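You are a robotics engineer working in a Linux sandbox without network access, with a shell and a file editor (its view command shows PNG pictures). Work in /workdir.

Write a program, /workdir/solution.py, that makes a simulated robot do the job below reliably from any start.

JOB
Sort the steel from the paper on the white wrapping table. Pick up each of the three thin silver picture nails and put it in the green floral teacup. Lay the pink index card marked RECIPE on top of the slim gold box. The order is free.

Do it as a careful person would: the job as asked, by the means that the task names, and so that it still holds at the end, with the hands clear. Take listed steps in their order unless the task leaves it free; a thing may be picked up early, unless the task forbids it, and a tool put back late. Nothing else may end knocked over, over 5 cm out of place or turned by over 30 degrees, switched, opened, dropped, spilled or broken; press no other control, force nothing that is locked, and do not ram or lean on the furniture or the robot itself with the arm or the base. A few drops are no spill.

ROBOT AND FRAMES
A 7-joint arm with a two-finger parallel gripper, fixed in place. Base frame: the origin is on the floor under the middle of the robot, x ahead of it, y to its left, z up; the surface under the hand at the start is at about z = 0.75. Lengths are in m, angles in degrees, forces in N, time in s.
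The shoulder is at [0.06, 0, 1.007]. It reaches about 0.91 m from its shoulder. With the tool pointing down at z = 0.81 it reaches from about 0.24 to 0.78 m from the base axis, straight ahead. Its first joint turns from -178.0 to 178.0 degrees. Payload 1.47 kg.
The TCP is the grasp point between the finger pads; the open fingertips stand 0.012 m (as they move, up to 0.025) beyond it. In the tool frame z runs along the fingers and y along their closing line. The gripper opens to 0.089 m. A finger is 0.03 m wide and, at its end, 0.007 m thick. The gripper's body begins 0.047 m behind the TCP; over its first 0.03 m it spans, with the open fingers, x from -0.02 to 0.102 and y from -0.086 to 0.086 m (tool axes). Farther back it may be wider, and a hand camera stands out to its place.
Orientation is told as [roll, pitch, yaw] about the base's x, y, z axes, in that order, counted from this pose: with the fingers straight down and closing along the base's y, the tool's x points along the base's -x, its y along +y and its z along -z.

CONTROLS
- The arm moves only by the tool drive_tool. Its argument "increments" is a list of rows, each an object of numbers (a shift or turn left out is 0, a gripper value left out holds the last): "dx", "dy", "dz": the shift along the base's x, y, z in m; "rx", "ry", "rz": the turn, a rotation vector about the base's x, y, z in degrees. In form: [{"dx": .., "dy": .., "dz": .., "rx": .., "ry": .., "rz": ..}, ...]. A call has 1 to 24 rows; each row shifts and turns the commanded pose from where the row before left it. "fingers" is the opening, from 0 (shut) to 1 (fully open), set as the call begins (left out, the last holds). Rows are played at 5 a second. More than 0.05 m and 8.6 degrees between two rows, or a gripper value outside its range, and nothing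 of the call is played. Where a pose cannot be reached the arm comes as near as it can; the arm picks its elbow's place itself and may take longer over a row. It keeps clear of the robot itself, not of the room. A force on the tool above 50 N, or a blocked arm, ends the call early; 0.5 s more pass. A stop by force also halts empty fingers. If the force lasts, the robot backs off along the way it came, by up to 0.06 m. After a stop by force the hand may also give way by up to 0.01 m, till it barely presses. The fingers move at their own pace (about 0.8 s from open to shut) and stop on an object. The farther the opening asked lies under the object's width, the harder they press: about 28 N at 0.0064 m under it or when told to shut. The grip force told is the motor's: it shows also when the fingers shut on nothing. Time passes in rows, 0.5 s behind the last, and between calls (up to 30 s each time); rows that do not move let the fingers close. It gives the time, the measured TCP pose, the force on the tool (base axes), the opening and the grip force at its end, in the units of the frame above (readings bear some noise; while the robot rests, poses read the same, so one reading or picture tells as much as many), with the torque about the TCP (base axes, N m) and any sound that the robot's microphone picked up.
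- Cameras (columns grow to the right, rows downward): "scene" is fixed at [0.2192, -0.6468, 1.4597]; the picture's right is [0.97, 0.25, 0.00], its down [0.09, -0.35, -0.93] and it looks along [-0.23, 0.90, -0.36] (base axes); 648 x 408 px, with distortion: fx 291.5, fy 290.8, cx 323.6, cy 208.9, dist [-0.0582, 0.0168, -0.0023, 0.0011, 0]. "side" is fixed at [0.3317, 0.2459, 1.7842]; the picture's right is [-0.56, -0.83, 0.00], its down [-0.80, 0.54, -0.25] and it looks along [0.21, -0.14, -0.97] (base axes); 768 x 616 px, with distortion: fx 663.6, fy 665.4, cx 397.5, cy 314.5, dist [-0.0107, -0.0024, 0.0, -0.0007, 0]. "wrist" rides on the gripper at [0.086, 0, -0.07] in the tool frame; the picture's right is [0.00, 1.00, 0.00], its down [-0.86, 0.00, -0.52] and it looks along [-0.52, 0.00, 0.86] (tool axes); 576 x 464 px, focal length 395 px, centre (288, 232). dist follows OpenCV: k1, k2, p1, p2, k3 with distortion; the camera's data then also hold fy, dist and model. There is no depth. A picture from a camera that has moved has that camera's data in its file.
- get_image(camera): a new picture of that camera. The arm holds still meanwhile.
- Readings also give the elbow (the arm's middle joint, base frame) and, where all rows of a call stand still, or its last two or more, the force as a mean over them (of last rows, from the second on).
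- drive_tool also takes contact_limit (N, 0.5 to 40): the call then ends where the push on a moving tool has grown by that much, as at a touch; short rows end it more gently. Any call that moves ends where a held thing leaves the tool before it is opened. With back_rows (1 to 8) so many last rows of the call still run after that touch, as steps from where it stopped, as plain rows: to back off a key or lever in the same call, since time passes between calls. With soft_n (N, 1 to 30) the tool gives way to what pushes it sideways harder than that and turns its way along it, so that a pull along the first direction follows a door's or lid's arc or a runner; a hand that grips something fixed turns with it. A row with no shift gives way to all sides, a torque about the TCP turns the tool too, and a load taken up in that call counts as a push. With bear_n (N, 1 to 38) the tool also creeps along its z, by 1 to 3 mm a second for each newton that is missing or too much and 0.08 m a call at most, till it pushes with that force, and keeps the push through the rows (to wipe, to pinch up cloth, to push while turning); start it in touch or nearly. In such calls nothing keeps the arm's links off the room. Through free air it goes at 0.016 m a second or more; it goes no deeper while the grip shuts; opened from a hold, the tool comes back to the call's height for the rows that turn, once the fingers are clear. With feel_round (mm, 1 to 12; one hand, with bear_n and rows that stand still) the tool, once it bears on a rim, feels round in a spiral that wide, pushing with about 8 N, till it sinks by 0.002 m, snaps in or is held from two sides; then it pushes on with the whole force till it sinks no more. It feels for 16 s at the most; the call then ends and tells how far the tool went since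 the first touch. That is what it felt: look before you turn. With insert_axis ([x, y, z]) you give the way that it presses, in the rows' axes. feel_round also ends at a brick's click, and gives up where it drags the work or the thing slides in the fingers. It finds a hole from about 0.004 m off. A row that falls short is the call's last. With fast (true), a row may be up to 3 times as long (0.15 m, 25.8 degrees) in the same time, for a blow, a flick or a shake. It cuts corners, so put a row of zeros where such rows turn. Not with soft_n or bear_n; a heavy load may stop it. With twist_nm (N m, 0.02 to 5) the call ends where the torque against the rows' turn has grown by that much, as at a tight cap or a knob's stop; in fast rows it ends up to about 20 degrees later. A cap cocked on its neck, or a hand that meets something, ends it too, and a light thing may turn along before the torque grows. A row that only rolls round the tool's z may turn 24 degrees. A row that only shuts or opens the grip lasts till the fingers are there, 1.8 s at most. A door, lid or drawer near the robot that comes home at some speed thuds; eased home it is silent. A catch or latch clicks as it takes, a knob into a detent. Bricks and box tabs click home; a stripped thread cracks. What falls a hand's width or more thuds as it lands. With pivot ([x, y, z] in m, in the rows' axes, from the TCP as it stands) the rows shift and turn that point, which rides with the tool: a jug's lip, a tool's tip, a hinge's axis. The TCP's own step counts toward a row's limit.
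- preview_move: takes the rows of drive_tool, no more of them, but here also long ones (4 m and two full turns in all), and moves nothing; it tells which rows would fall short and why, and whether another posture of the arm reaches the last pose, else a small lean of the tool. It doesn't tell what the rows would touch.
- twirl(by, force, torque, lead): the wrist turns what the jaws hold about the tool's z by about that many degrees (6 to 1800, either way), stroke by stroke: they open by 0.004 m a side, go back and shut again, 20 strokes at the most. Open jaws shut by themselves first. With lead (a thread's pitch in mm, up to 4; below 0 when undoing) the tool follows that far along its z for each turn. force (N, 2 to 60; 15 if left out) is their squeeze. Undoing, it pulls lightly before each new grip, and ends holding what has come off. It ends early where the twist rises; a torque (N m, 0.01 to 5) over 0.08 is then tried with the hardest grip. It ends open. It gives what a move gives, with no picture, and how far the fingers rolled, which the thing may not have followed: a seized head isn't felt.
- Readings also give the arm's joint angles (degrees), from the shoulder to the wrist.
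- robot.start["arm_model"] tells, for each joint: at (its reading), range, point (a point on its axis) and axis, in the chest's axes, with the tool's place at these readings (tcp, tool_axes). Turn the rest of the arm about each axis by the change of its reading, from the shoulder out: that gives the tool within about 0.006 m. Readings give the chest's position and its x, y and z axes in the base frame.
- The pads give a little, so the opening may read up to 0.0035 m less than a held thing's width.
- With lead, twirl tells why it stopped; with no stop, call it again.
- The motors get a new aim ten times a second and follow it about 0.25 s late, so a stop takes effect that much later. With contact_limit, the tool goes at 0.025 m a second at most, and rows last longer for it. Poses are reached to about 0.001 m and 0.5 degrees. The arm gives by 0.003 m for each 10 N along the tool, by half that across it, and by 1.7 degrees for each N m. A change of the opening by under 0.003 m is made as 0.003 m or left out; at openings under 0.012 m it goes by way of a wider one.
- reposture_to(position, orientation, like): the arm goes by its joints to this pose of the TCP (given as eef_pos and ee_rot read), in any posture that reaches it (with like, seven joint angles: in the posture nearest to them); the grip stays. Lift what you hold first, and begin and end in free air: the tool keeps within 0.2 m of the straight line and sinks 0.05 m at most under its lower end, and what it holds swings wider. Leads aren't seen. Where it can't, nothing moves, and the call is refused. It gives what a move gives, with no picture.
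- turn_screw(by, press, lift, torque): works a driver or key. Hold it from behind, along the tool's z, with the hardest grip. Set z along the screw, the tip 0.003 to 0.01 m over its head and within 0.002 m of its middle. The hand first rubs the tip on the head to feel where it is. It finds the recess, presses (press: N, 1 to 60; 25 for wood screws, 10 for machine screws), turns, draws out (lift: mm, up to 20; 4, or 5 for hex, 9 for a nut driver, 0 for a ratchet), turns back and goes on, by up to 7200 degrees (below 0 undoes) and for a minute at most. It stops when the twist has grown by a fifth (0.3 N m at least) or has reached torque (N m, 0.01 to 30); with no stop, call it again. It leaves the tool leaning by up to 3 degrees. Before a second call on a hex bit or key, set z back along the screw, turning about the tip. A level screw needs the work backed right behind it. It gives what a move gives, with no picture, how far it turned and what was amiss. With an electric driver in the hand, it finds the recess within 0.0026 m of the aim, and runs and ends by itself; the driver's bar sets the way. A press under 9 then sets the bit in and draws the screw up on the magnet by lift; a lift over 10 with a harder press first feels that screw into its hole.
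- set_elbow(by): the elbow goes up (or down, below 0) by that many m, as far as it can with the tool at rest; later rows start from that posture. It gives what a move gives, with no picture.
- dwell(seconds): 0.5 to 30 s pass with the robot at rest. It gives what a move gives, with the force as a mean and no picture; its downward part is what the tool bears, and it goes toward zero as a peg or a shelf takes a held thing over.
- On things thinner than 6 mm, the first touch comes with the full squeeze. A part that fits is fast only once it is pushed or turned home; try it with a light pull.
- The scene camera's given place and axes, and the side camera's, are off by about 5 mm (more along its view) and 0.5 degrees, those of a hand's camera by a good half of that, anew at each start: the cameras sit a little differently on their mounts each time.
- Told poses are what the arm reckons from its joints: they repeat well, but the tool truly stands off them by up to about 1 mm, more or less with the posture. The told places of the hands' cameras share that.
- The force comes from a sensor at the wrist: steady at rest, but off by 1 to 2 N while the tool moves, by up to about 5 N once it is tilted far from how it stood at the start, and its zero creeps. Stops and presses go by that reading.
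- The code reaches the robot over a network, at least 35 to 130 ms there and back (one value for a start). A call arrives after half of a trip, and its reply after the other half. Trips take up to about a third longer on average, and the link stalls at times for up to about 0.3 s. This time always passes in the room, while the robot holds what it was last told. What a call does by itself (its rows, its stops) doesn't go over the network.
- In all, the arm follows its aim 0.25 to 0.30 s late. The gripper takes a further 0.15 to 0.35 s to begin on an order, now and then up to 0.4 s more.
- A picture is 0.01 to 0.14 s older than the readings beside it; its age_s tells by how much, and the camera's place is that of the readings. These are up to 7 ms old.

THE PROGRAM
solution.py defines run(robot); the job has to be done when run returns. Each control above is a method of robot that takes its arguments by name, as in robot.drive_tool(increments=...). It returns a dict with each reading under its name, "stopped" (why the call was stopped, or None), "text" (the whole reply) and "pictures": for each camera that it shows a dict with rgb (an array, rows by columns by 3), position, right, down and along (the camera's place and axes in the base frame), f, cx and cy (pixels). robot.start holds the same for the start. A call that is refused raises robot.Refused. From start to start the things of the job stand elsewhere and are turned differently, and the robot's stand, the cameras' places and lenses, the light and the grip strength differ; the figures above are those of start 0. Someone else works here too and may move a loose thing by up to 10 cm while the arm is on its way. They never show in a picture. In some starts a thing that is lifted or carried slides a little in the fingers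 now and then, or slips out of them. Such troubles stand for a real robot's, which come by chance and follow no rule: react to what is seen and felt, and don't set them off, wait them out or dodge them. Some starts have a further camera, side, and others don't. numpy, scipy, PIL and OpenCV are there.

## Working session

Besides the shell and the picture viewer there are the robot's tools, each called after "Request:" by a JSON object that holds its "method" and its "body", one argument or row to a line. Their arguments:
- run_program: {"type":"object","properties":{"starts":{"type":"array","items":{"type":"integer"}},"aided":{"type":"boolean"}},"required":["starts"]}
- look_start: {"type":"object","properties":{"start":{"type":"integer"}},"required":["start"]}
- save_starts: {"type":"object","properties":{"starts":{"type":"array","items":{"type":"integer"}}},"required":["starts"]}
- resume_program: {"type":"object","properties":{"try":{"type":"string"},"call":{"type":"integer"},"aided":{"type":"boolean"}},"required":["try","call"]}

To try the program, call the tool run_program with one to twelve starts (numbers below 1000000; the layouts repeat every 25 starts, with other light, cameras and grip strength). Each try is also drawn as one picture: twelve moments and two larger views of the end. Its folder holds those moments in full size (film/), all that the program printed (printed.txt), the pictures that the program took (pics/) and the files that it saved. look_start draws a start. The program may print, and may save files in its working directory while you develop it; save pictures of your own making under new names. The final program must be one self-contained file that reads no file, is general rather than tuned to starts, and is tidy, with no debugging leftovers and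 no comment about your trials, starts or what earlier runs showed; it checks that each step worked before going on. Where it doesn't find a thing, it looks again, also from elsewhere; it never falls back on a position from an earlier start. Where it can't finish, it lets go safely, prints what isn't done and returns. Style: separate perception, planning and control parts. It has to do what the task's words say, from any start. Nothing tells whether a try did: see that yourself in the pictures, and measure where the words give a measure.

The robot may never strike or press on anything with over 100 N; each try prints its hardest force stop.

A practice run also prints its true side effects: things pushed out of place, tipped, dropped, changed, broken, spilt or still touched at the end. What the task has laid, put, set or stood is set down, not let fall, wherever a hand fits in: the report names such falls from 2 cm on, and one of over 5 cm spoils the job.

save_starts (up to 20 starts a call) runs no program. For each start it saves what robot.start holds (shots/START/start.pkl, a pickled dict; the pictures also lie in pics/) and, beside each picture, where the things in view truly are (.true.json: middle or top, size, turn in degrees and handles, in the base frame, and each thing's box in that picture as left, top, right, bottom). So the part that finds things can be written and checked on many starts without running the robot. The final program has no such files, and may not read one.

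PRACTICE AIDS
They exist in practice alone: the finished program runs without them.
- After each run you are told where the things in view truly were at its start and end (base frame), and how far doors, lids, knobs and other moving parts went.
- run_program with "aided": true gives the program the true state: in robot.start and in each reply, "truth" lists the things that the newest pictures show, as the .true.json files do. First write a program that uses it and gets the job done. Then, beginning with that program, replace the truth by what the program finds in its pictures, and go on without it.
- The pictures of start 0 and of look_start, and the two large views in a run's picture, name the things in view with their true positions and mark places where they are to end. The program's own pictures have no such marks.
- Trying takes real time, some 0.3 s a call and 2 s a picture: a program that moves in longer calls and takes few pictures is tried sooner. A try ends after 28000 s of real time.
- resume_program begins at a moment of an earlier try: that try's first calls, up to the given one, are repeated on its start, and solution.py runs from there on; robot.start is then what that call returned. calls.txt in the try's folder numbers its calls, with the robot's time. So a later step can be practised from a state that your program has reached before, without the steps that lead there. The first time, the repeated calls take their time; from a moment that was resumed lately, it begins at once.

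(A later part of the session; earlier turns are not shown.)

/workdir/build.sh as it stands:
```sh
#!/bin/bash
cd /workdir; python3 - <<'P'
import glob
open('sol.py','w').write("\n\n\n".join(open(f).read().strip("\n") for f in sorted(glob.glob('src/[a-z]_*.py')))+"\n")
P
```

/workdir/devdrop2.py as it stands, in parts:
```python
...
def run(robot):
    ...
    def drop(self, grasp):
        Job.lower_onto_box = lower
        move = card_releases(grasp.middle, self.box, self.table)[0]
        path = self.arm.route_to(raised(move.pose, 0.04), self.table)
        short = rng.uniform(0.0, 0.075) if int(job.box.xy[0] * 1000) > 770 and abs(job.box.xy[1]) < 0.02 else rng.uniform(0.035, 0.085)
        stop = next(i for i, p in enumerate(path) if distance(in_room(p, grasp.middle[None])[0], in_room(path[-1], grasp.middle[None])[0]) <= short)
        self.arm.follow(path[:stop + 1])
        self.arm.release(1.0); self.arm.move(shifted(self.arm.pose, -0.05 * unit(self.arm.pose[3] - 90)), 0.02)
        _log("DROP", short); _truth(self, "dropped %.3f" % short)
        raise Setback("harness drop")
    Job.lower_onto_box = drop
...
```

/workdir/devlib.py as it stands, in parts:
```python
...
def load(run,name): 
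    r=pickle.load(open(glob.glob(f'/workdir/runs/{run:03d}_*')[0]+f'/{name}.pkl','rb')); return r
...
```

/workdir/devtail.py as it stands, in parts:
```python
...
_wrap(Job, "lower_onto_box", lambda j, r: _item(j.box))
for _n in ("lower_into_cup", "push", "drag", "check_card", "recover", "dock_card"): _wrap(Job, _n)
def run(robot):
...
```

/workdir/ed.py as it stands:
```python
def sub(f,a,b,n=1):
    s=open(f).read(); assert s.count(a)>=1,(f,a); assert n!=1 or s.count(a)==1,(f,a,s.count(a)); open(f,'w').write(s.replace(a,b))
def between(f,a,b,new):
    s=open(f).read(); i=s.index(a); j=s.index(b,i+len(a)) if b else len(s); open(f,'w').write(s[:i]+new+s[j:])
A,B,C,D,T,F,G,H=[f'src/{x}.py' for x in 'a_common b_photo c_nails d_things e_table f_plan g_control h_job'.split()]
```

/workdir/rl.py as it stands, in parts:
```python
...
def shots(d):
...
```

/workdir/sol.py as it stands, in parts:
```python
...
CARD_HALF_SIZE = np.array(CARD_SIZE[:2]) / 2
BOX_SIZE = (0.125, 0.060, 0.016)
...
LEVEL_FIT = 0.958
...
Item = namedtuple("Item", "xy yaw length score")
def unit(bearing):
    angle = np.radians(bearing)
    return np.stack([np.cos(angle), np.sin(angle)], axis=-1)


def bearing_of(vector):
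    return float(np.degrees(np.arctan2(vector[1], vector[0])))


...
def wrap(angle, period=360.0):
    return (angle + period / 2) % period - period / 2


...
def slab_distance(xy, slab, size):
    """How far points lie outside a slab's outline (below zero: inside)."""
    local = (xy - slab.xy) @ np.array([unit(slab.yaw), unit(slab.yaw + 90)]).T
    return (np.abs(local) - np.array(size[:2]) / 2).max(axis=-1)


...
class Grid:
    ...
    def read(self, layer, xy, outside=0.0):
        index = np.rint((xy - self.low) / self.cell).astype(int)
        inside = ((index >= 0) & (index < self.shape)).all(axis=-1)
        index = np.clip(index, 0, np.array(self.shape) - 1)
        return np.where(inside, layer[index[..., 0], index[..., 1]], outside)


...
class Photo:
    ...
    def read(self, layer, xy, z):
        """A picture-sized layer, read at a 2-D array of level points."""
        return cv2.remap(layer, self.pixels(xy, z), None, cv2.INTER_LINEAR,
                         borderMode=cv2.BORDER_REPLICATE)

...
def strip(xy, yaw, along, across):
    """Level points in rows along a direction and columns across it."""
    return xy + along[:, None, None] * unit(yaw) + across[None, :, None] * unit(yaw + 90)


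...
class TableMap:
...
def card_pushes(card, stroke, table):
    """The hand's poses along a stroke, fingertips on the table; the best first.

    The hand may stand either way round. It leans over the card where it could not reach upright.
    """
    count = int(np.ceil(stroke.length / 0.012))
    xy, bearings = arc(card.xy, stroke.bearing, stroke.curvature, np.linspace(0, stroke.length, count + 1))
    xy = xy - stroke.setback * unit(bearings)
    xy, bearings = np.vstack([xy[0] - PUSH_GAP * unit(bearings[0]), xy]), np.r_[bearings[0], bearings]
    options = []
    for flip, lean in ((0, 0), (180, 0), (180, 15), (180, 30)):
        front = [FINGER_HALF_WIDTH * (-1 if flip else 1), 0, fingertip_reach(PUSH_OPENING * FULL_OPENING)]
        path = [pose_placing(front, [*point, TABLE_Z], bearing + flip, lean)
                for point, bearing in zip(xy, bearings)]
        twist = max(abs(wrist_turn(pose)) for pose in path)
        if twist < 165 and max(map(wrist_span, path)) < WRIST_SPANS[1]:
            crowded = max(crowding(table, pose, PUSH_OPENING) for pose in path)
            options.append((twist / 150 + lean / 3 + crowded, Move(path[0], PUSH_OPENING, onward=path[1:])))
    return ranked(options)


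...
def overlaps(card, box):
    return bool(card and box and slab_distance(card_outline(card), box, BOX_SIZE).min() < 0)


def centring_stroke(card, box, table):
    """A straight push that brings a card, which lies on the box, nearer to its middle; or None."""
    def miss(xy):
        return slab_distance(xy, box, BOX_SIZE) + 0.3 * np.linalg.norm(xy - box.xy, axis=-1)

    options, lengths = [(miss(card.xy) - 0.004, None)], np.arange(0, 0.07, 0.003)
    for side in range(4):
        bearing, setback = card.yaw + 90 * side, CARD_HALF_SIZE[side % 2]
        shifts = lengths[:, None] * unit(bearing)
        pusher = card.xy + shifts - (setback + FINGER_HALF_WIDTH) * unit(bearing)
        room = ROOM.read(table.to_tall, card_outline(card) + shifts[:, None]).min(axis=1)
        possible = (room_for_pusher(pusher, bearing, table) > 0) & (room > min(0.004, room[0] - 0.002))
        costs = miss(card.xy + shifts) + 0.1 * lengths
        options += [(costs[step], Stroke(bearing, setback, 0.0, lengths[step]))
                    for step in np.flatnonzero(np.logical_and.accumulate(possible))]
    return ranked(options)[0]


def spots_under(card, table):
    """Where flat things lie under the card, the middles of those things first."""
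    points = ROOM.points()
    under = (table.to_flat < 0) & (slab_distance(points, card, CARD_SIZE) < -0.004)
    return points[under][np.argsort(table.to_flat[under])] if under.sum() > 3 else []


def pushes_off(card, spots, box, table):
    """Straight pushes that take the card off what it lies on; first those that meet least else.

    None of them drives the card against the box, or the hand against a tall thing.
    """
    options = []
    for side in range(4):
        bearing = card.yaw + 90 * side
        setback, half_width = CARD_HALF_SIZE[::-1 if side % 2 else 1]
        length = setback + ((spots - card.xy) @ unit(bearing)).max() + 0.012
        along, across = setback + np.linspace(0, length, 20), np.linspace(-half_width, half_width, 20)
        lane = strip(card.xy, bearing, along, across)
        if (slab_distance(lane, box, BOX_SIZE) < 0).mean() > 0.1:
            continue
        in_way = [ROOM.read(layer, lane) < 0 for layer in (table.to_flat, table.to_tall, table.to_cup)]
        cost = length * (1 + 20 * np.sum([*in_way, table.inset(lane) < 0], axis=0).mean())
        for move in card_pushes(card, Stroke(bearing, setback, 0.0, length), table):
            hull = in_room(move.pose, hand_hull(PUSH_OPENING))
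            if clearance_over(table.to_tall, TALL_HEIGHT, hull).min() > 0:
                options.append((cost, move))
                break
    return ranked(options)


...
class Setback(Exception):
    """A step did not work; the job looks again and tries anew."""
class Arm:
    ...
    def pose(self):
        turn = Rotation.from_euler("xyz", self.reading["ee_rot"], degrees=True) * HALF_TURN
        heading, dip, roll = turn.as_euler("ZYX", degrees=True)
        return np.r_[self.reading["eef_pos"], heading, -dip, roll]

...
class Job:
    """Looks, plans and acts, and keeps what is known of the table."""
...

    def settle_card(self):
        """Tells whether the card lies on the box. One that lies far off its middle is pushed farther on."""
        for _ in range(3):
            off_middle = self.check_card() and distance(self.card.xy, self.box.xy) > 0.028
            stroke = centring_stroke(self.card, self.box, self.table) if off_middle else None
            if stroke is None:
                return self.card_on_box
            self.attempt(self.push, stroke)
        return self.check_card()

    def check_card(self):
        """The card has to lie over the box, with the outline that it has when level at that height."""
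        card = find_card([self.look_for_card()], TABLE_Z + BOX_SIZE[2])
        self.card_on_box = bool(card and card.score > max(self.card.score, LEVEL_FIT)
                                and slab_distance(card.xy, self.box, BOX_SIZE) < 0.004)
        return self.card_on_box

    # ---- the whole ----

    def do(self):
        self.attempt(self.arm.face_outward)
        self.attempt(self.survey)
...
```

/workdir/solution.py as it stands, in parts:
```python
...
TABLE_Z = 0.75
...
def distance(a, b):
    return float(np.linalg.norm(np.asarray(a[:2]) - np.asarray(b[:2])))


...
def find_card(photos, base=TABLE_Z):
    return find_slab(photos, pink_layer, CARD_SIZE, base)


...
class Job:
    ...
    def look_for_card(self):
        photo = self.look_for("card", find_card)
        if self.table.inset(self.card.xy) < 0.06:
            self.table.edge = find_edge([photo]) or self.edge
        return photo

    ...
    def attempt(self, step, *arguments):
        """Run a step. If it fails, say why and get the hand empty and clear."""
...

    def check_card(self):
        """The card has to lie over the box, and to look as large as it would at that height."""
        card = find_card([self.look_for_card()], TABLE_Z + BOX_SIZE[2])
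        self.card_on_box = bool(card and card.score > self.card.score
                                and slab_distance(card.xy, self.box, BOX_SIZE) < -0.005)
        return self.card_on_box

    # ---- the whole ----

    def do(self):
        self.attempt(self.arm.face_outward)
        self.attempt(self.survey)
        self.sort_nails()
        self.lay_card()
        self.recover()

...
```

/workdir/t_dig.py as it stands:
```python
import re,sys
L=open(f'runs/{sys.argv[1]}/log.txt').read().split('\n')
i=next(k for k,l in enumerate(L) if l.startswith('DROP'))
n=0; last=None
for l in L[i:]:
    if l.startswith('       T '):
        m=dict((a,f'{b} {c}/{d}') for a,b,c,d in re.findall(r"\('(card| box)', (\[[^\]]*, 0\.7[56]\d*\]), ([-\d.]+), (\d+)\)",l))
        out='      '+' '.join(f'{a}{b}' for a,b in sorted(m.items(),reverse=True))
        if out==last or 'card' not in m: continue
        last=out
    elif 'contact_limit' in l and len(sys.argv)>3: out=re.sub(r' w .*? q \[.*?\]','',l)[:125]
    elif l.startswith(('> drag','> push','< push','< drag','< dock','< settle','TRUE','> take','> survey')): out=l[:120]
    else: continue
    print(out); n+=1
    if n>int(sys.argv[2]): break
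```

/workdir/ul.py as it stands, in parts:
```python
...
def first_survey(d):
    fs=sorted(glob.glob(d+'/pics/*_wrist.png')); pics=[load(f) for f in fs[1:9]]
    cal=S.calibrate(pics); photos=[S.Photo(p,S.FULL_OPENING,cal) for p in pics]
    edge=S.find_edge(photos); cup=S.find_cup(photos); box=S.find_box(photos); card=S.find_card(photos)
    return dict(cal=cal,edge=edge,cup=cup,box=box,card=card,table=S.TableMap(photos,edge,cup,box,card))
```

```bash
cd /workdir && python3 - <<'EOF'
from ed import *
sub(F,'.mean() > 0.1:','.mean() > 0.25:')
sub(F,'(180, 15), (180, 30)):','(180, 15), (180, 30), (180, 45)):')
EOF
./build.sh; cat > t_off.py <<'EOF'
import sol as S, ul, numpy as np, glob
from multiprocessing import Pool
def sides(card,box,t):
    sp=S.spots_under(card,t); out=[]
    for side in range(4):
        b=card.yaw+90*side; sb,hw=S.CARD_HALF_SIZE[::-1 if side%2 else 1]
        L=sb+((sp-card.xy)@S.unit(b)).max()+.012
        lane=S.strip(card.xy,b,sb+np.linspace(0,L,20),np.linspace(-hw,hw,20))
        out.append((round(S.wrap(b)),round((S.slab_distance(lane,box,S.BOX_SIZE)<0).mean(),2)))
    return out,[(round(S.bearing_of(m.onward[-1]-m.pose)),m.pose[4]) for m in S.pushes_off(card,sp,box,t)]
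def one(d):
    R=ul.first_survey(d); t=R['table']; box=R['box']; rng=np.random.default_rng(1); n=ok=0; bad=[]
    while n<40:
        xy=box.xy+rng.uniform(0.03,0.125)*S.unit(126)+rng.normal(0.01,0.03)*S.unit(36); card=S.Item(xy,-54+rng.normal(0,15),.127,.9)
        if not S.overlaps(card,box) or S.slab_distance(xy,box,S.BOX_SIZE)<0: continue
        sp=S.spots_under(card,t)
        if not len(sp): continue
        n+=1; g=bool(S.pushes_off(card,sp,box,t)); ok+=g
        if not g: bad.append((np.round(xy-box.xy,3).tolist(),round(card.yaw)))
    extra=sides(S.Item(np.array([0.77,0.24]),-40.,.127,.9),box,t) if d.endswith('315') else sides(S.Item(np.array([0.732,0.077]),84.,.127,.9),box,t) if d.endswith('319') else ''
    return d[-3:],np.round(box.xy,3),ok,n,bad[:3],extra
if __name__=='__main__':
    with Pool(4) as P:
        for r in P.map(one,sorted(glob.glob('runs/031_*'))): print(*r)
EOF
python3 t_off.py | sed 's/np.float64//g'
```

```text
300 [0.796 0.04 ] 38 40 [([0.012, 0.063], -58), ([0.035, 0.077], -68)] 
302 [0.746 0.142] 39 40 [([0.035, 0.077], -68)] 
305 [0.747 0.042] 40 40 [] 
306 [ 0.798 -0.007] 38 40 [([0.012, 0.063], -58), ([0.035, 0.077], -68)] 
313 [0.798 0.04 ] 38 40 [([0.012, 0.063], -58), ([0.035, 0.077], -68)] 
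315 [0.797 0.14 ] 37 40 [([0.006, 0.075], -39), ([0.012, 0.063], -58), ([0.035, 0.077], -68)] ([(-40, (0.06)), (50, (0.0)), (140, (0.0)), (-130, (0.17))], [(140, (45.0)), (-130, (30.0))])
316 [0.795 0.091] 39 40 [([0.012, 0.063], -58)] 
319 [0.796 0.091] 38 40 [([0.012, 0.063], -58), ([0.035, 0.077], -68)] ([(84, (0.03)), (174, (0.0)), (-96, (0.0)), (-6, (0.49))], [(-96, (0.0))])
```

```bash
cd /workdir && python3 - <<'EOF'
from ed import *
sub(F,'''        if (slab_distance(lane, box, BOX_SIZE) < 0).mean() > 0.25:
            continue
''','')
sub(F,'''        bearing = card.yaw + 90 * side
        setback, half_width = CARD_HALF_SIZE[::-1 if side % 2 else 1]
        length =''','''        bearing = card.yaw + 90 * side
        if overlaps(card, box) and abs(wrap(bearing - bearing_of(box.xy - card.xy))) < 50:
            continue
        setback, half_width = CARD_HALF_SIZE[::-1 if side % 2 else 1]
        length =''')
EOF
./build.sh; python3 lint.py; python3 t_off.py | sed 's/np.float64//g' | cut -c1-200; cat sol.py devtail.py devdrop2.py > solution.py && echo '_wrap(Job, "settle_card", lambda j, r: (r, _item(j.card), _item(j.box)))' >> solution.py
```

```text
lines 1650 over110 0
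[]
300 [0.796 0.04 ] 38 40 [([0.012, 0.063], -58), ([0.035, 0.077], -68)] 
302 [0.746 0.142] 39 40 [([0.035, 0.077], -68)] 
305 [0.747 0.042] 40 40 [] 
306 [ 0.798 -0.007] 38 40 [([0.012, 0.063], -58), ([0.035, 0.077], -68)] 
313 [0.798 0.04 ] 38 40 [([0.012, 0.063], -58), ([0.035, 0.077], -68)] 
315 [0.797 0.14 ] 37 40 [([0.006, 0.075], -39), ([0.012, 0.063], -58), ([0.035, 0.077], -68)] ([(-40, (0.06)), (50, (0.0)), (140, (0.0)), (-130, (0.17))], [(140, (45.0)), (-130, (30.0))])
316 [0.795 0.091] 39 40 [([0.012, 0.063], -58)] 
319 [0.796 0.091] 38 40 [([0.012, 0.063], -58), ([0.035, 0.077], -68)] ([(84, (0.03)), (174, (0.0)), (-96, (0.0)), (-6, (0.49))], [(-96, (0.0))])
```

Request:
{"method": "run_program", "body": {
  "starts": [340,341,344,365,366,390],
  "aided": true
}}

```text
start 340: the program ran to its end; ended at 268 s after 183 calls; force stops 0; side effects: none; picture: runs/032_start340/film.png
truly, at the start (base frame, m): picture nail middle [0.483, 0.376, 0.752], turned 48.0 degrees; floral teacup middle [0.525, 0.259, 0.778], turned -119.0 degrees; picture nail middle [0.29, 0.407, 0.752], turned 12.0 degrees; picture nail middle [0.63, 0.131, 0.752], turned -45.0 degrees; index card middle [0.361, 0.269, 0.751], turned -68.0 degrees; slim gold box middle [0.795, 0.143, 0.758], turned -54.0 degrees
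truly, at the end (base frame, m): picture nail middle [0.533, 0.271, 0.765], turned 28.0 degrees; floral teacup middle [0.525, 0.26, 0.778], turned -119.0 degrees; picture nail middle [0.533, 0.27, 0.759], turned 23.0 degrees; picture nail middle [0.537, 0.271, 0.785], turned -151.0 degrees; index card middle [0.777, 0.202, 0.767], turned 132.0 degrees; slim gold box middle [0.795, 0.143, 0.758], turned -54.0 degrees; ballpoint pen middle [0.751, 0.015, 0.833], turned -52.0 degrees; sleeve of brass eyelets middle [0.79, 0.395, 0.756], turned 180.0 degrees; invoice middle [0.76, -0.025, 0.75], its own corners [[0.815, 0.083, 0.75], [0.677, 0.064, 0.75], [0.705, -0.134, 0.75], [0.843, -0.115, 0.75]], 100% lying open; sleeve of brass eyelets middle [0.79, 0.425, 0.756], turned 180.0 degrees; wooden gift tag middle [0.71, 0.48, 0.752], turned -78.0 degrees; wooden gift tag middle [0.6, 0.45, 0.752], turned -90.0 degrees; ballpoint pen middle [1.01, 0.08, 0.756], turned -20.0 degrees; pack of paper napkins middle [0.762, -0.151, 0.889], turned -115.0 degrees; eyelet press ram middle [0.88, 0.52, 0.922], slid to -0.0 (shut 0.0, open 0.042); wooden gift tag middle [0.6, 0.51, 0.752], turned -84.0 degrees
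truly, parts that move: eyelet press ram slides from 0 (shut) to 42 (open) mm: -0 at the start, -0 to -0 on the way, -0 at the end
TRUE dropped 0.075 [(' card', [0.777, 0.202, 0.767], 132.0, 0), ('d box', [0.795, 0.143, 0.758], -54.0, 0)]
Setback: harness drop
Done: the nails are in the cup and the card lies on the gold box.
TRUE end [(' card', [0.777, 0.202, 0.767], 132.0, 0), ('d box', [0.795, 0.143, 0.758], -54.0, 0)]

start 341: the program ran to its end; ended at 359 s after 203 calls; force stops 0; side effects: none; picture: runs/032_start341/film.png
truly, at the start (base frame, m): picture nail middle [0.471, 0.224, 0.752], turned 117.0 degrees; floral teacup middle [0.361, 0.271, 0.778], turned 45.0 degrees; picture nail middle [0.744, 0.231, 0.752], turned -13.0 degrees; picture nail middle [0.628, 0.229, 0.752], turned -132.0 degrees; index card middle [0.342, 0.387, 0.751], turned -169.0 degrees; slim gold box middle [0.795, 0.093, 0.758], turned -54.0 degrees; wooden gift tag middle [0.6, 0.4, 0.752], turned -90.0 degrees; wooden gift tag middle [0.6, 0.46, 0.752], turned -84.0 degrees; leather key fob middle [0.59, 0.53, 0.752], turned -95.0 degrees; wooden gift tag middle [0.71, 0.43, 0.752], turned -78.0 degrees
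truly, at the end (base frame, m): picture nail middle [0.354, 0.265, 0.764], turned 45.0 degrees; floral teacup middle [0.361, 0.271, 0.778], turned 45.0 degrees; picture nail middle [0.354, 0.263, 0.759], turned -27.0 degrees; picture nail middle [0.359, 0.257, 0.782], turned 129.0 degrees; index card middle [0.796, 0.105, 0.767], turned 127.0 degrees; slim gold box middle [0.795, 0.093, 0.758], turned -54.0 degrees; ballpoint pen middle [0.751, -0.035, 0.833], turned -52.0 degrees; invoice middle [0.76, -0.075, 0.75], its own corners [[0.815, 0.033, 0.75], [0.677, 0.014, 0.75], [0.705, -0.184, 0.75], [0.843, -0.165, 0.75]], 100% lying open; pack of paper napkins middle [0.762, -0.201, 0.889], turned -115.0 degrees; sleeve of brass eyelets middle [0.79, 0.345, 0.756], turned 180.0 degrees; ballpoint pen middle [1.01, 0.03, 0.756], turned -20.0 degrees; sleeve of brass eyelets middle [0.79, 0.375, 0.756], turned 180.0 degrees; large gift box lid middle [0.795, -0.265, 0.812], turned -126.0 degrees; small gift box lid middle [0.77, -0.288, 0.872], turned -112.0 degrees; medium gift box lid middle [0.762, -0.285, 0.849], turned -114.0 degrees; small gift box middle [0.77, -0.288, 0.866], turned -112.0 degrees
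truly, parts that move: eyelet press ram slides from 0 (shut) to 42 (open) mm: -0 at the start, -0 to -0 on the way, -0 at the end; eyelet press lever turns from 0 (shut) to 62 (open) degrees: -0 at the start, -0 to -0 on the way, -0 at the end
TRUE dropped 0.061 [(' card', [0.721, 0.21, 0.751], 125.0, 0), ('d box', [0.795, 0.093, 0.758], -54.0, 0)]
Setback: harness drop
Done: the nails are in the cup and the card lies on the gold box.
TRUE end [(' card', [0.796, 0.105, 0.767], 127.0, 0), ('d box', [0.795, 0.093, 0.758], -54.0, 0)]

start 344: the program ran to its end; ended at 475 s after 277 calls; force stops 0; side effects: none; picture: runs/032_start344/film.png
truly, at the start (base frame, m): picture nail middle [0.545, 0.356, 0.752], turned -69.0 degrees; floral teacup middle [0.393, 0.151, 0.778], turned 154.0 degrees; picture nail middle [0.69, 0.222, 0.752], turned -43.0 degrees; picture nail middle [0.663, 0.31, 0.752], turned -23.0 degrees; index card middle [0.361, 0.264, 0.751], turned -2.0 degrees; slim gold box middle [0.795, 0.093, 0.758], turned -54.0 degrees; wooden gift tag middle [0.6, 0.4, 0.752], turned -90.0 degrees; wooden gift tag middle [0.6, 0.46, 0.752], turned -84.0 degrees
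truly, at the end (base frame, m): picture nail middle [0.403, 0.144, 0.766], turned -158.0 degrees; floral teacup middle [0.393, 0.151, 0.778], turned 154.0 degrees; picture nail middle [0.403, 0.146, 0.759], turned 13.0 degrees; picture nail middle [0.409, 0.138, 0.781], turned -62.0 degrees; index card middle [0.776, 0.104, 0.767], turned -45.0 degrees; slim gold box middle [0.785, 0.087, 0.758], turned -42.0 degrees; ballpoint pen middle [0.751, -0.034, 0.833], turned -52.0 degrees; invoice middle [0.76, -0.075, 0.75], its own corners [[0.815, 0.033, 0.75], [0.677, 0.014, 0.75], [0.705, -0.184, 0.75], [0.843, -0.165, 0.75]], 100% lying open; pack of paper napkins middle [0.762, -0.201, 0.889], turned -115.0 degrees; sleeve of brass eyelets middle [0.79, 0.345, 0.756], turned 180.0 degrees; ballpoint pen middle [1.01, 0.03, 0.756], turned -20.0 degrees; sleeve of brass eyelets middle [0.79, 0.375, 0.756], turned 180.0 degrees; large gift box lid middle [0.795, -0.265, 0.812], turned -126.0 degrees; small gift box lid middle [0.77, -0.288, 0.872], turned -112.0 degrees; medium gift box lid middle [0.762, -0.285, 0.849], turned -114.0 degrees; small gift box middle [0.77, -0.288, 0.866], turned -112.0 degrees
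truly, parts that move: eyelet press ram slides from 0 (shut) to 42 (open) mm: -0 at the start, -0 to -0 on the way, -0 at the end; eyelet press lever turns from 0 (shut) to 62 (open) degrees: -0 at the start, -0 to -0 on the way, -0 at the end
TRUE dropped 0.069 []
Setback: harness drop
Setback: the fingers did not land on the bare table
Done: the nails are in the cup and the card lies on the gold box.
TRUE end [(' card', [0.776, 0.104, 0.767], -45.0, 180), ('d box', [0.785, 0.087, 0.758], -42.0, 0)]

start 365: the program ran to its end; ended at 387 s after 244 calls; force stops 0; side effects: none; picture: runs/032_start365/film.png
truly, at the start (base frame, m): picture nail middle [0.483, 0.376, 0.752], turned 48.0 degrees; floral teacup middle [0.525, 0.259, 0.778], turned -119.0 degrees; picture nail middle [0.29, 0.407, 0.752], turned 12.0 degrees; picture nail middle [0.63, 0.131, 0.752], turned -45.0 degrees; index card middle [0.361, 0.269, 0.751], turned -68.0 degrees; slim gold box middle [0.795, 0.143, 0.758], turned -54.0 degrees
truly, at the end (base frame, m): picture nail middle [0.536, 0.269, 0.764], turned 14.0 degrees; floral teacup middle [0.525, 0.259, 0.778], turned -119.0 degrees; picture nail middle [0.532, 0.272, 0.759], turned 9.0 degrees; picture nail middle [0.542, 0.27, 0.782], turned -143.0 degrees; index card middle [0.795, 0.16, 0.767], turned 128.0 degrees; slim gold box middle [0.797, 0.143, 0.758], turned -53.0 degrees; ballpoint pen middle [0.751, 0.016, 0.833], turned -52.0 degrees; invoice middle [0.76, -0.025, 0.75], its own corners [[0.815, 0.083, 0.75], [0.677, 0.064, 0.75], [0.705, -0.134, 0.75], [0.843, -0.115, 0.75]], 100% lying open; pack of paper napkins middle [0.762, -0.151, 0.889], turned -115.0 degrees; sleeve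 of brass eyelets middle [0.79, 0.395, 0.756], turned 180.0 degrees; ballpoint pen middle [1.01, 0.08, 0.756], turned -20.0 degrees; sleeve of brass eyelets middle [0.79, 0.425, 0.756], turned 180.0 degrees; large gift box lid middle [0.795, -0.215, 0.812], turned -126.0 degrees; small gift box lid middle [0.77, -0.238, 0.872], turned -112.0 degrees; medium gift box lid middle [0.762, -0.235, 0.849], turned -114.0 degrees; small gift box middle [0.77, -0.238, 0.866], turned -112.0 degrees
truly, parts that move: eyelet press ram slides from 0 (shut) to 42 (open) mm: -0 at the start, -0 to -0 on the way, -0 at the end
TRUE dropped 0.082 [(' card', [0.76, 0.265, 0.758], 124.0, 8), ('d box', [0.795, 0.143, 0.758], -54.0, 0)]
Setback: harness drop
Done: the nails are in the cup and the card lies on the gold box.
TRUE end [(' card', [0.795, 0.16, 0.767], 128.0, 0), ('d box', [0.797, 0.143, 0.758], -53.0, 0)]

start 366: the program ran to its end; ended at 400 s after 239 calls; force stops 0; side effects: none; picture: runs/032_start366/film.png
truly, at the start (base frame, m): picture nail middle [0.471, 0.224, 0.752], turned 117.0 degrees; floral teacup middle [0.361, 0.271, 0.778], turned 45.0 degrees; picture nail middle [0.744, 0.231, 0.752], turned -13.0 degrees; picture nail middle [0.628, 0.229, 0.752], turned -132.0 degrees; index card middle [0.342, 0.387, 0.751], turned -169.0 degrees; slim gold box middle [0.795, 0.093, 0.758], turned -54.0 degrees; wooden gift tag middle [0.6, 0.4, 0.752], turned -90.0 degrees
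truly, at the end (base frame, m): picture nail middle [0.353, 0.264, 0.765], turned 42.0 degrees; floral teacup middle [0.361, 0.271, 0.778], turned 45.0 degrees; picture nail middle [0.354, 0.262, 0.76], turned -32.0 degrees; picture nail middle [0.357, 0.256, 0.782], turned 129.0 degrees; index card middle [0.792, 0.11, 0.767], turned 126.0 degrees; slim gold box middle [0.794, 0.093, 0.758], turned -54.0 degrees; ballpoint pen middle [0.751, -0.034, 0.833], turned -52.0 degrees; invoice middle [0.76, -0.075, 0.75], its own corners [[0.815, 0.033, 0.75], [0.677, 0.014, 0.75], [0.705, -0.184, 0.75], [0.843, -0.165, 0.75]], 100% lying open; pack of paper napkins middle [0.762, -0.201, 0.889], turned -115.0 degrees; sleeve of brass eyelets middle [0.79, 0.345, 0.756], turned 180.0 degrees; ballpoint pen middle [1.01, 0.03, 0.756], turned -20.0 degrees; sleeve of brass eyelets middle [0.79, 0.375, 0.756], turned 180.0 degrees; large gift box lid middle [0.795, -0.265, 0.812], turned -126.0 degrees; small gift box lid middle [0.77, -0.288, 0.872], turned -112.0 degrees; medium gift box lid middle [0.762, -0.285, 0.849], turned -114.0 degrees; small gift box middle [0.77, -0.288, 0.866], turned -112.0 degrees
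truly, parts that move: eyelet press ram slides from 0 (shut) to 42 (open) mm: -0 at the start, -0 to -0 on the way, -0 at the end; eyelet press lever turns from 0 (shut) to 62 (open) degrees: -0 at the start, -0 to -0 on the way, -0 at the end
TRUE dropped 0.076 [(' card', [0.735, 0.192, 0.759], 129.0, 9), ('d box', [0.795, 0.093, 0.758], -54.0, 0)]
Setback: harness drop
Done: the nails are in the cup and the card lies on the gold box.
TRUE end [(' card', [0.792, 0.11, 0.767], 126.0, 0), ('d box', [0.794, 0.093, 0.758], -54.0, 0)]

start 390: the program ran to its end; ended at 429 s after 263 calls; force stops 0; side effects: none; picture: runs/032_start390/film.png
truly, at the start (base frame, m): picture nail middle [0.483, 0.376, 0.752], turned 48.0 degrees; floral teacup middle [0.525, 0.259, 0.778], turned -119.0 degrees; picture nail middle [0.29, 0.407, 0.752], turned 12.0 degrees; picture nail middle [0.63, 0.131, 0.752], turned -45.0 degrees; index card middle [0.361, 0.269, 0.751], turned -68.0 degrees; slim gold box middle [0.795, 0.143, 0.758], turned -54.0 degrees
truly, at the end (base frame, m): picture nail middle [0.532, 0.273, 0.765], turned 22.0 degrees; floral teacup middle [0.525, 0.259, 0.778], turned -119.0 degrees; picture nail middle [0.532, 0.27, 0.759], turned 11.0 degrees; picture nail middle [0.542, 0.272, 0.782], turned -148.0 degrees; index card middle [0.791, 0.163, 0.767], turned 127.0 degrees; slim gold box middle [0.796, 0.142, 0.758], turned -54.0 degrees; ballpoint pen middle [0.751, 0.016, 0.833], turned -52.0 degrees; invoice middle [0.76, -0.025, 0.75], its own corners [[0.815, 0.083, 0.75], [0.677, 0.064, 0.75], [0.705, -0.134, 0.75], [0.843, -0.115, 0.75]], 100% lying open; pack of paper napkins middle [0.762, -0.151,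 0.889], turned -115.0 degrees; sleeve of brass eyelets middle [0.79, 0.395, 0.756], turned 180.0 degrees; ballpoint pen middle [1.01, 0.08, 0.756], turned -20.0 degrees; sleeve of brass eyelets middle [0.79, 0.425, 0.756], turned 180.0 degrees; large gift box lid middle [0.795, -0.215, 0.812], turned -126.0 degrees; small gift box lid middle [0.77, -0.238, 0.872], turned -112.0 degrees; medium gift box lid middle [0.762, -0.235, 0.849], turned -114.0 degrees; small gift box middle [0.77, -0.238, 0.866], turned -112.0 degrees
truly, parts that move: eyelet press ram slides from 0 (shut) to 42 (open) mm: -0 at the start, -0 to -0 on the way, -0 at the end; eyelet press lever turns from 0 (shut) to 62 (open) degrees: -0 at the start, -0 to -0 on the way, -0 at the end
TRUE dropped 0.049 [(' card', [0.771, 0.213, 0.765], 129.0, 14), ('d box', [0.795, 0.143, 0.758], -54.0, 0)]
Setback: harness drop
Done: the nails are in the cup and the card lies on the gold box.
TRUE end [(' card', [0.791, 0.163, 0.767], 127.0, 0), ('d box', [0.796, 0.142, 0.758], -54.0, 0)]
```

```bash
cd /workdir && cp final_v3.py solution.py && python3 - <<'EOF'
from ed import *
between(H,'    def settle_card(self):','    # ---- the whole ----','''    def settle_card(self):
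        """Tells whether the card lies safely on the box. One far off the middle is pushed farther on."""
        on_top = self.card_at_box_height()
        for _ in range(3):
            stroke = centring_stroke(self.card, self.box, self.table) if on_top else None
            if stroke is None:
                break
            self.attempt(self.push, stroke)
            on_top = self.card_at_box_height()
        self.card_on_box = on_top and slab_distance(self.card.xy, self.box, BOX_SIZE) < -0.007
        return self.card_on_box

    def card_at_box_height(self):
        """Whether the card shows the outline that it has when it lies level, as high as the box's top."""
        card = find_card([self.look_for_card()], TABLE_Z + BOX_SIZE[2])
        if card is None or card.score < max(self.card.score, LEVEL_FIT):
            return False
        self.card = card
        return True

''')
sub(F,'''        return slab_distance(xy, box, BOX_SIZE) + 0.3 * np.linalg.norm(xy - box.xy, axis=-1)

''','''        return slab_distance(xy, box, BOX_SIZE) + 0.3 * np.linalg.norm(xy - box.xy, axis=-1)

    if miss(card.xy) < -0.004:
        return None
''')
sub(F,'''"""A straight push that brings a card, which lies on the box, nearer to its middle; or None."""''','''"""A straight push toward the box's middle for a card on its top, if one is needed and has room."""''')
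sub('devtail.py','"check_card", ','')
EOF
./build.sh; python3 lint.py
grep -h "^< settle_card (True" runs/03[12]_*/log.txt | python3 -c "
import sys,ast,numpy as np, sol as S
for l in sys.stdin:
    _,c,b=ast.literal_eval(l[l.index('('):]); B=S.Item(np.array(b[0]),b[1],0,0); xy=np.array(c[0])
    d=S.slab_distance(xy,B,S.BOX_SIZE); print(round(d,3), round(d+.3*S.distance(xy,B.xy),3), end=' | ')"
```

```text
lines 1655 over110 0
[]
-0.021 -0.015 | -0.021 -0.015 | -0.008 0.002 | -0.02 -0.015 | -0.022 -0.017 | -0.021 -0.017 | -0.02 -0.015 | -0.004 0.015 | -0.021 -0.017 | -0.023 -0.016 | -0.021 -0.015 | -0.022 -0.016 | -0.022 -0.017 | 
```

```bash
cd /workdir && cat devdrop.py; python3 - <<'EOF'
s=open('devdrop2.py').read()
import re
s=re.sub(r'        short = .*\n','        short = rng.uniform(0.012, 0.03)\n',s)
s=s.replace('''        raise Setback("harness drop")''','''        settle = Job.settle_card
        def once(self):
            Job.settle_card = settle; print("level", self.card_at_box_height()); return False
        Job.settle_card = once
        raise Setback("harness drop")''')
open('devdrop3.py','w').write(s)
EOF
cat sol.py devtail.py devdrop3.py > solution.py
```

```text
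# ---- dev harness: put the card on the tags once, then recover as usual ----
_wrap(Job, "push_off"); _wrap(Job, "free_card")
def _flat_truth(job, tag):
    r = job.arm.robot.r
    seen = {}
    for cam in ("scene", "side"):
        try: T = r.get_image(camera=cam).get("truth") or []
        except r.Refused: continue
        for t in T:
            if "centre" in t and any(w in t["name"] for w in ("tag", "fob", "badge", "sleeve", "index")):
                seen[(t["name"], tuple(t["centre"]))] = (t["name"][-5:], t["centre"], t.get("yaw"), t.get("tilt"))
    _log("FLAT", tag, sorted(seen.values()))
def run(robot):
    job = Job(_Spy(robot)); job.attempt(job.arm.face_outward); job.attempt(job.survey)
    job.sort_nails()
    rng = np.random.default_rng(int(abs(job.card.xy[0]) * 1e6) % 100000)
    job.look_for_card(); job.dock_card(); grasp = job.take_card()
    corner = job.box.xy + [-0.195, 0.307]
    while True:
        spot = corner + rng.uniform([-0.08, -0.06], [0.07, 0.09]); bearing = rng.uniform(-50, -10)
        if room_for_card(spot, bearing, job.table) < 0 and ROOM.read(job.table.to_cup, spot) > 0.11: break
    job.arm.travel(level_pose(grasp.middle, [*spot, TABLE_Z + 0.075], bearing, 15), job.table)
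    _flat_truth(job, "before")
    job.arm.release(1.0); job.arm.move(shifted(raised(job.arm.pose, 0.0), -0.07 * unit(bearing)), 0.01); job.arm.rise()
    _flat_truth(job, "dropped"); _log("DROP", _r(spot), bearing)
    free = Job.free_card
    def logged(self):
        free(self); _flat_truth(job, "freed")
    Job.free_card = logged
    job.lay_card(); job.recover(); job.report(); _flat_truth(job, "end"); _pk.dump(tuple(job.calibration), open("cal.pkl", "wb"))
```

Request:
{"method": "run_program", "body": {
  "starts": [415,416,405],
  "aided": true
}}

```text
start 415: the program ran to its end; ended at 567 s after 329 calls; force stops 0; side effects: none; picture: runs/033_start415/film.png
truly, at the start (base frame, m): picture nail middle [0.483, 0.376, 0.752], turned 48.0 degrees; floral teacup middle [0.525, 0.259, 0.778], turned -119.0 degrees; picture nail middle [0.29, 0.407, 0.752], turned 12.0 degrees; picture nail middle [0.63, 0.131, 0.752], turned -45.0 degrees; index card middle [0.361, 0.269, 0.751], turned -68.0 degrees; slim gold box middle [0.795, 0.143, 0.758], turned -54.0 degrees; ballpoint pen middle [0.751, 0.015, 0.833], turned -52.0 degrees; pack of paper napkins middle [0.762, -0.151, 0.889], turned -115.0 degrees
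truly, at the end (base frame, m): picture nail middle [0.538, 0.269, 0.764], turned 30.0 degrees; floral teacup middle [0.525, 0.259, 0.778], turned -119.0 degrees; picture nail middle [0.53, 0.27, 0.759], turned 22.0 degrees; picture nail middle [0.539, 0.271, 0.783], turned -151.0 degrees; index card middle [0.785, 0.157, 0.767], turned 129.0 degrees; slim gold box middle [0.788, 0.138, 0.758], turned -49.0 degrees; ballpoint pen middle [0.751, 0.016, 0.833], turned -52.0 degrees; invoice middle [0.76, -0.025, 0.75], its own corners [[0.815, 0.083, 0.75], [0.677, 0.064, 0.75], [0.705, -0.134, 0.75], [0.843, -0.115, 0.75]], 100% lying open; pack of paper napkins middle [0.762, -0.151, 0.889], turned -115.0 degrees; sleeve of brass eyelets middle [0.79, 0.395, 0.756], turned 180.0 degrees; ballpoint pen middle [1.01, 0.08, 0.756], turned -20.0 degrees; sleeve of brass eyelets middle [0.79, 0.425, 0.756], turned 180.0 degrees; large gift box lid middle [0.795, -0.215, 0.812], turned -126.0 degrees; small gift box lid middle [0.77, -0.238, 0.872], turned -112.0 degrees; medium gift box lid middle [0.762, -0.235, 0.849], turned -114.0 degrees; small gift box middle [0.77, -0.238, 0.866], turned -112.0 degrees
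truly, parts that move: eyelet press ram slides from 0 (shut) to 42 (open) mm: -0 at the start, -0 to -0 on the way, -0 at the end; eyelet press lever turns from 0 (shut) to 62 (open) degrees: -0 at the start, -0 to -0 on the way, -0 at the end
TRUE dropped 0.027 [(' card', [0.783, 0.201, 0.767], 135.0, 0), ('d box', [0.795, 0.143, 0.758], -54.0, 0)]
Setback: harness drop
level True
Setback: something lies behind the card
Done: the nails are in the cup and the card lies on the gold box.
TRUE end [(' card', [0.785, 0.157, 0.767], 129.0, 0), ('d box', [0.788, 0.138, 0.758], -49.0, 0)]

start 416: the program ran to its end; ended at 922 s after 596 calls; force stops 0; side effects: gift card blank was dropped, not set down; picture: runs/033_start416/film.png
truly, at the start (base frame, m): picture nail middle [0.471, 0.224, 0.752], turned 117.0 degrees; floral teacup middle [0.361, 0.271, 0.778], turned 45.0 degrees; picture nail middle [0.744, 0.231, 0.752], turned -13.0 degrees; picture nail middle [0.628, 0.229, 0.752], turned -132.0 degrees; index card middle [0.342, 0.387, 0.751], turned -169.0 degrees; slim gold box middle [0.795, 0.093, 0.758], turned -54.0 degrees; ballpoint pen middle [0.751, -0.034, 0.833], turned -52.0 degrees; pack of paper napkins middle [0.762, -0.201, 0.889], turned -115.0 degrees
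truly, at the end (base frame, m): picture nail middle [0.356, 0.263, 0.765], turned 49.0 degrees; floral teacup middle [0.361, 0.271, 0.778], turned 45.0 degrees; picture nail middle [0.354, 0.263, 0.759], turned -26.0 degrees; picture nail middle [0.358, 0.255, 0.781], turned 126.0 degrees; index card middle [0.8, 0.201, 0.76], turned 94.0 degrees; slim gold box middle [0.795, 0.092, 0.758], turned -53.0 degrees; sleeve of brass eyelets middle [0.79, 0.345, 0.756], turned 180.0 degrees; ballpoint pen middle [0.751, -0.034, 0.833], turned -52.0 degrees; sleeve of brass eyelets middle [0.79, 0.375, 0.756], turned 180.0 degrees; wooden gift tag middle [0.71, 0.43, 0.752], turned -78.0 degrees; wooden gift tag middle [0.6, 0.4, 0.752], turned -90.0 degrees; eyelet press ram middle [0.88, 0.47, 0.922], slid to -0.0 (shut 0.0, open 0.042); invoice middle [0.76, -0.075, 0.75], its own corners [[0.815, 0.034, 0.75], [0.677, 0.014, 0.75], [0.705, -0.184, 0.75], [0.843, -0.164, 0.75]], 100% lying open; ballpoint pen middle [1.01, 0.03, 0.756], turned -20.0 degrees; wooden gift tag middle [0.6, 0.46, 0.752], turned -84.0 degrees; eyelet press lever middle [0.903, 0.47, 1.086], turned to -0.0 degrees (shut 0.0, open 62.0)
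truly, parts that move: eyelet press ram slides from 0 (shut) to 42 (open) mm: -0 at the start, -0 to -0 on the way, -0 at the end; eyelet press lever turns from 0 (shut) to 62 (open) degrees: -0 at the start, -0 to -0 on the way, -0 at the end
TRUE dropped 0.027 [(' card', [0.797, 0.202, 0.761], 100.0, 10), ('d box', [0.795, 0.093, 0.758], -54.0, 0)]
Setback: harness drop
level False
Setback: no pose for it is in reach
Setback: no pose for it is in reach
Setback: the card does not follow the fingers
Setback: no pose for it is in reach
Setback: no pose for it is in reach
Setback: no pose for it is in reach
Setback: no pose for it is in reach
Setback: the card does not follow the fingers
Setback: no pose for it is in reach
Setback: no pose for it is in reach
Setback: no pose for it is in reach
Setback: no pose for it is in reach
Setback: the card does not follow the fingers
Setback: no pose for it is in reach
Setback: no pose for it is in reach
Setback: no pose for it is in reach
Setback: no pose for it is in reach
Setback: the card does not follow the fingers
Setback: no pose for it is in reach
Setback: no pose for it is in reach
Setback: no pose for it is in reach
Setback: no pose for it is in reach
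Setback: the card does not follow the fingers
Not done: the card does not lie on the gold box.
TRUE end [(' card', [0.8, 0.201, 0.76], 94.0, 10), ('d box', [0.795, 0.092, 0.758], -53.0, 0)]

start 405: the program ran to its end; ended at 579 s after 348 calls; force stops 0; side effects: gift card blank was dropped, not set down; picture: runs/033_start405/film.png
truly, at the start (base frame, m): picture nail middle [0.757, 0.147, 0.752], turned 162.0 degrees; floral teacup middle [0.405, 0.195, 0.778], turned -153.0 degrees; picture nail middle [0.3, 0.199, 0.752], turned 38.0 degrees; picture nail middle [0.582, 0.085, 0.752], turned -80.0 degrees; index card middle [0.282, 0.424, 0.751], turned -163.0 degrees; slim gold box middle [0.745, 0.043, 0.758], turned -54.0 degrees; ballpoint pen middle [0.7, -0.084, 0.833], turned -52.0 degrees; pack of paper napkins middle [0.712, -0.251, 0.889], turned -115.0 degrees; invoice middle [0.71, -0.125, 0.75], its own corners [[0.765, -0.017, 0.75], [0.627, -0.036, 0.75], [0.655, -0.234, 0.75], [0.793, -0.215, 0.75]], 100% lying open
truly, at the end (base frame, m): picture nail middle [0.413, 0.2, 0.765], turned 176.0 degrees; floral teacup middle [0.405, 0.195, 0.778], turned -153.0 degrees; picture nail middle [0.416, 0.202, 0.759], turned 28.0 degrees; picture nail middle [0.424, 0.196, 0.781], turned -58.0 degrees; index card middle [0.74, 0.057, 0.767], turned -55.0 degrees; slim gold box middle [0.744, 0.041, 0.758], turned -53.0 degrees; ballpoint pen middle [0.719, -0.105, 0.833], turned -44.0 degrees; invoice middle [0.71, -0.125, 0.75], its own corners [[0.765, -0.017, 0.75], [0.627, -0.036, 0.75], [0.655, -0.234, 0.75], [0.793, -0.215, 0.75]], 100% lying open; pack of paper napkins middle [0.712, -0.251, 0.889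], turned -115.0 degrees; sleeve of brass eyelets middle [0.74, 0.295, 0.756], turned 180.0 degrees; ballpoint pen middle [0.96, -0.02, 0.756], turned -20.0 degrees; sleeve of brass eyelets middle [0.74, 0.325, 0.756], turned 180.0 degrees; large gift box lid middle [0.745, -0.315, 0.812], turned -126.0 degrees; small gift box lid middle [0.72, -0.338, 0.872], turned -112.0 degrees; medium gift box lid middle [0.712, -0.335, 0.849], turned -114.0 degrees; small gift box middle [0.72, -0.338, 0.866], turned -112.0 degrees
truly, parts that move: eyelet press ram slides from 0 (shut) to 42 (open) mm: -0 at the start, -0 to -0 on the way, -0 at the end; eyelet press lever turns from 0 (shut) to 62 (open) degrees: -0 at the start, -0 to -0 on the way, -0 at the end
TRUE dropped 0.015 [(' card', [0.726, 0.071, 0.767], 127.0, 0), ('d box', [0.745, 0.043, 0.758], -54.0, 0)]
Setback: harness drop
level True
Setback: no pose for it is in reach
Done: the nails are in the cup and the card lies on the gold box.
TRUE end [(' card', [0.74, 0.057, 0.767], -55.0, 0), ('d box', [0.744, 0.041, 0.758], -53.0, 0)]
```

```bash
cd /workdir && cp final_v3.py solution.py; grep -m3 "preview" runs/033_start416/log.txt | cut -c1-220; grep "preview" runs/033_start405/log.txt | cut -c1-220;  python3 t_dig.py 033_start405 60 v | cut -c1-120; grep -n "thud" runs/033_start405/log.txt | cut -c1-60,100-260; python3 - <<'EOF'
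import pickle
S=pickle.load(open('runs/033_start405/shots.pkl','rb'))
last=None
for s in S:
    for t in s['truth'] or []:
        if t['name'].endswith('pen') and t['centre'][0]<0.9:
            if t['centre']!=last: print(s['n'],t['centre']); last=t['centre']
EOF
```

```text
TRUE dropped 0.015 [(' card', [0.726, 0.071, 0.767], 127.0, 0), ('d box', [0.745, 0.043, 0.758], -54.0, 0)]
      card[0.726, 0.071, 0.767] 127.0/0  box[0.745, 0.043, 0.758] -54.0/0
> survey []
> push_off []
160    t245 2 {'contact_limit': 3.0} [0.7297, 0.0649, 0.8158] [0.0, 15.0, -144.0] F [0.1, 0.2, 0.2]  
161    t247 9 {'contact_limit': 1.5} [0.7293, 0.0646, 0.7943] [0.0, 15.0, -144.0] F [0.0, -0.1, 1.8] stopped in row 7: t
164    t251 4 {'contact_limit': 1.5} [0.7689, 0.1007, 0.7925] [0.0, 15.0, -144.0] F [0.1, 0.1, 0.2]  
165    t254 8 {'contact_limit': 4} [0.7186, 0.065, 0.7945] [0.0, 15.0, -144.0] F [-0.2, 0.1, 1.4] stopped in row 7: the 
> survey []
      card[0.699, 0.051, 0.767] 129.0/0  box[0.744, 0.041, 0.758] -53.0/0
> push_off []
189    t294 9 {'contact_limit': 1.5} [0.7284, 0.0604, 0.7915] [0.0, -0.0, -141.0] F [0.3, -0.1, 1.9] stopped in row 7: t
192    t298 4 {'contact_limit': 1.5} [0.7455, 0.088, 0.7897] [0.0, -0.0, -141.0] F [0.1, -0.1, -0.1]  
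193    t302 8 {'contact_limit': 4} [0.6742, 0.0312, 0.7906] [-0.0, 0.0, -141.0] F [0.4, -0.1, -0.1]  
> survey []
      card[0.669, 0.026, 0.751] 127.0/0  box[0.744, 0.041, 0.758] -53.0/0
> push_off []
219    t346 24 {'contact_limit': 3.0} [0.7203, -0.0092, 0.8139] [-0.0, 0.0, -53.0] F [0.0, -0.1, 0.0]  
220    t348 9 {'contact_limit': 1.5} [0.7211, -0.0092, 0.7889] [0.0, 0.0, -54.0] F [0.0, -0.1, 0.9] stopped in row 7: th
223    t352 4 {'contact_limit': 1.5} [0.6171, 0.0949, 0.7874] [0.0, 0.0, -53.0] F [-0.1, -0.1, -0.2]  
224    t359 13 {'contact_limit': 4} [0.7022, -0.0193, 0.788] [0.0, -0.0, -54.0] F [0.0, 0.0, -0.1]  
> survey []
> push_off []
< push_off RAISED Setback('no pose for it is in reach')
> survey []
> drag []
269    t434 10 {'contact_limit': 3.0} [0.6237, 0.0502, 0.7771] [0.0, 0.0, -177.0] F [-0.7, 0.0, 0.4] stopped in row 10: 
270    t439 22 {'contact_limit': 12} [0.5708, 0.1024, 0.7769] [-0.0, -0.0, -178.0] F [0.6, -1.1, 2.3]  
      card[0.618, 0.076, 0.751] 127.0/0  box[0.744, 0.041, 0.758] -53.0/0
> push [[36.633, 0.038, 4.5, 0.006]]
276    t450 7 {'contact_limit': 3.0} [0.5695, 0.0404, 0.7731] [0.0, 0.0, -144.0] F [-0.8, 0.1, 0.3] stopped in row 7: th
277    t452 3 {'contact_limit': 10} [0.5805, 0.0452, 0.7732] [0.0, 0.0, -142.0] F [-0.6, -0.1, 0.0]  
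      card[0.622, 0.08, 0.751] 128.0/0  box[0.744, 0.041, 0.758] -53.0/0
> push [[218.305, 0.038, 0.0, 0.03]]
284    t462 8 {'contact_limit': 3.0} [0.6677, 0.1163, 0.7732] [-0.0, 0.0, -142.0] F [-0.1, -0.3, 0.4] stopped in row 8: 
285    t464 5 {'contact_limit': 10} [0.6398, 0.094, 0.7734] [0.0, 0.0, -142.0] F [-0.7, -0.2, -0.4]  
      card[0.598, 0.062, 0.751] 128.0/0  box[0.744, 0.041, 0.758] -53.0/0
> push [[217.665, 0.038, -4.5, 0.282]]
292    t474 7 {'contact_limit': 3.0} [0.6454, 0.0966, 0.7732] [0.0, 0.0, -142.0] F [-0.7, -0.1, 0.3] stopped in row 7: t
293    t486 24 {'contact_limit': 10} [0.3998, 0.0158, 0.7734] [0.0, 0.0, 151.0] F [-0.5, -0.2, -0.3]  
294    t487 2 {'contact_limit': 10} [0.3775, 0.0232, 0.7738] [0.0, 0.0, 145.0] F [-0.6, -0.1, -0.3]  
      card[0.342, 0.064, 0.751] 55.0/0  box[0.744, 0.041, 0.758] -53.0/0
> push [[144.635, 0.038, -4.5, 0.204]]
301    t497 7 {'contact_limit': 3.0} [0.3897, 0.028, 0.7735] [0.0, 0.0, 145.0] F [-1.2, -0.3, 1.3] stopped in row 7: the
302    t506 19 {'contact_limit': 10} [0.2513, 0.183, 0.7735] [-0.0, 0.0, 92.0] F [-0.7, -0.2, -0.3]  
      card[0.258, 0.237, 0.751] 2.0/0  box[0.744, 0.041, 0.758] -53.0/0
> push [[91.88, 0.038, 0.0, 0.186]]
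309    t518 7 {'contact_limit': 3.0} [0.261, 0.1754, 0.7735] [0.0, 0.0, -88.0] F [-1.0, -0.1, 0.5] stopped in row 7: the
310    t526 18 {'contact_limit': 10} [0.2548, 0.3689, 0.7736] [0.0, 0.0, -88.0] F [-0.8, -0.1, -0.4]  
      card[0.254, 0.422, 0.751] 2.0/0  box[0.744, 0.041, 0.758] -53.0/0
> push [[181.919, 0.064, 0.0, 0.042]]
318    t537 7 {'contact_limit': 3.0} [0.3388, 0.4242, 0.7733] [0.0, -0.0, -178.0] F [-1.2, 0.0, 0.4] stopped in row 7: t
319    t540 6 {'contact_limit': 10} [0.2913, 0.4226, 0.7733] [0.0, -0.0, -178.0] F [-0.9, -0.1, -0.5]  
      card[0.213, 0.421, 0.751] 2.0/0  box[0.744, 0.041, 0.758] -53.0/0
> take_card []
328    t553 10 {'contact_limit': 3.0} [0.1498, 0.4182, 0.7511] [90.0, 0.0, -88.0] F [-2.2, -1.5, 1.1]  
335    t568 8 {'contact_limit': 2.0} [0.7135, 0.0934, 0.8266] [62.0, -0.0, -144.0] F [-2.1, -3.0, 1.0]  
      card[0.74, 0.057, 0.767] -55.0/0  box[0.744, 0.041, 0.758] -53.0/0
TRUE end [(' card', [0.74, 0.057, 0.767], -55.0, 0), ('d box', [0.744, 0.041, 0.758], -53.0, 0)]
7 [0.7, -0.084, 0.833]
232 [0.719, -0.105, 0.833]
```

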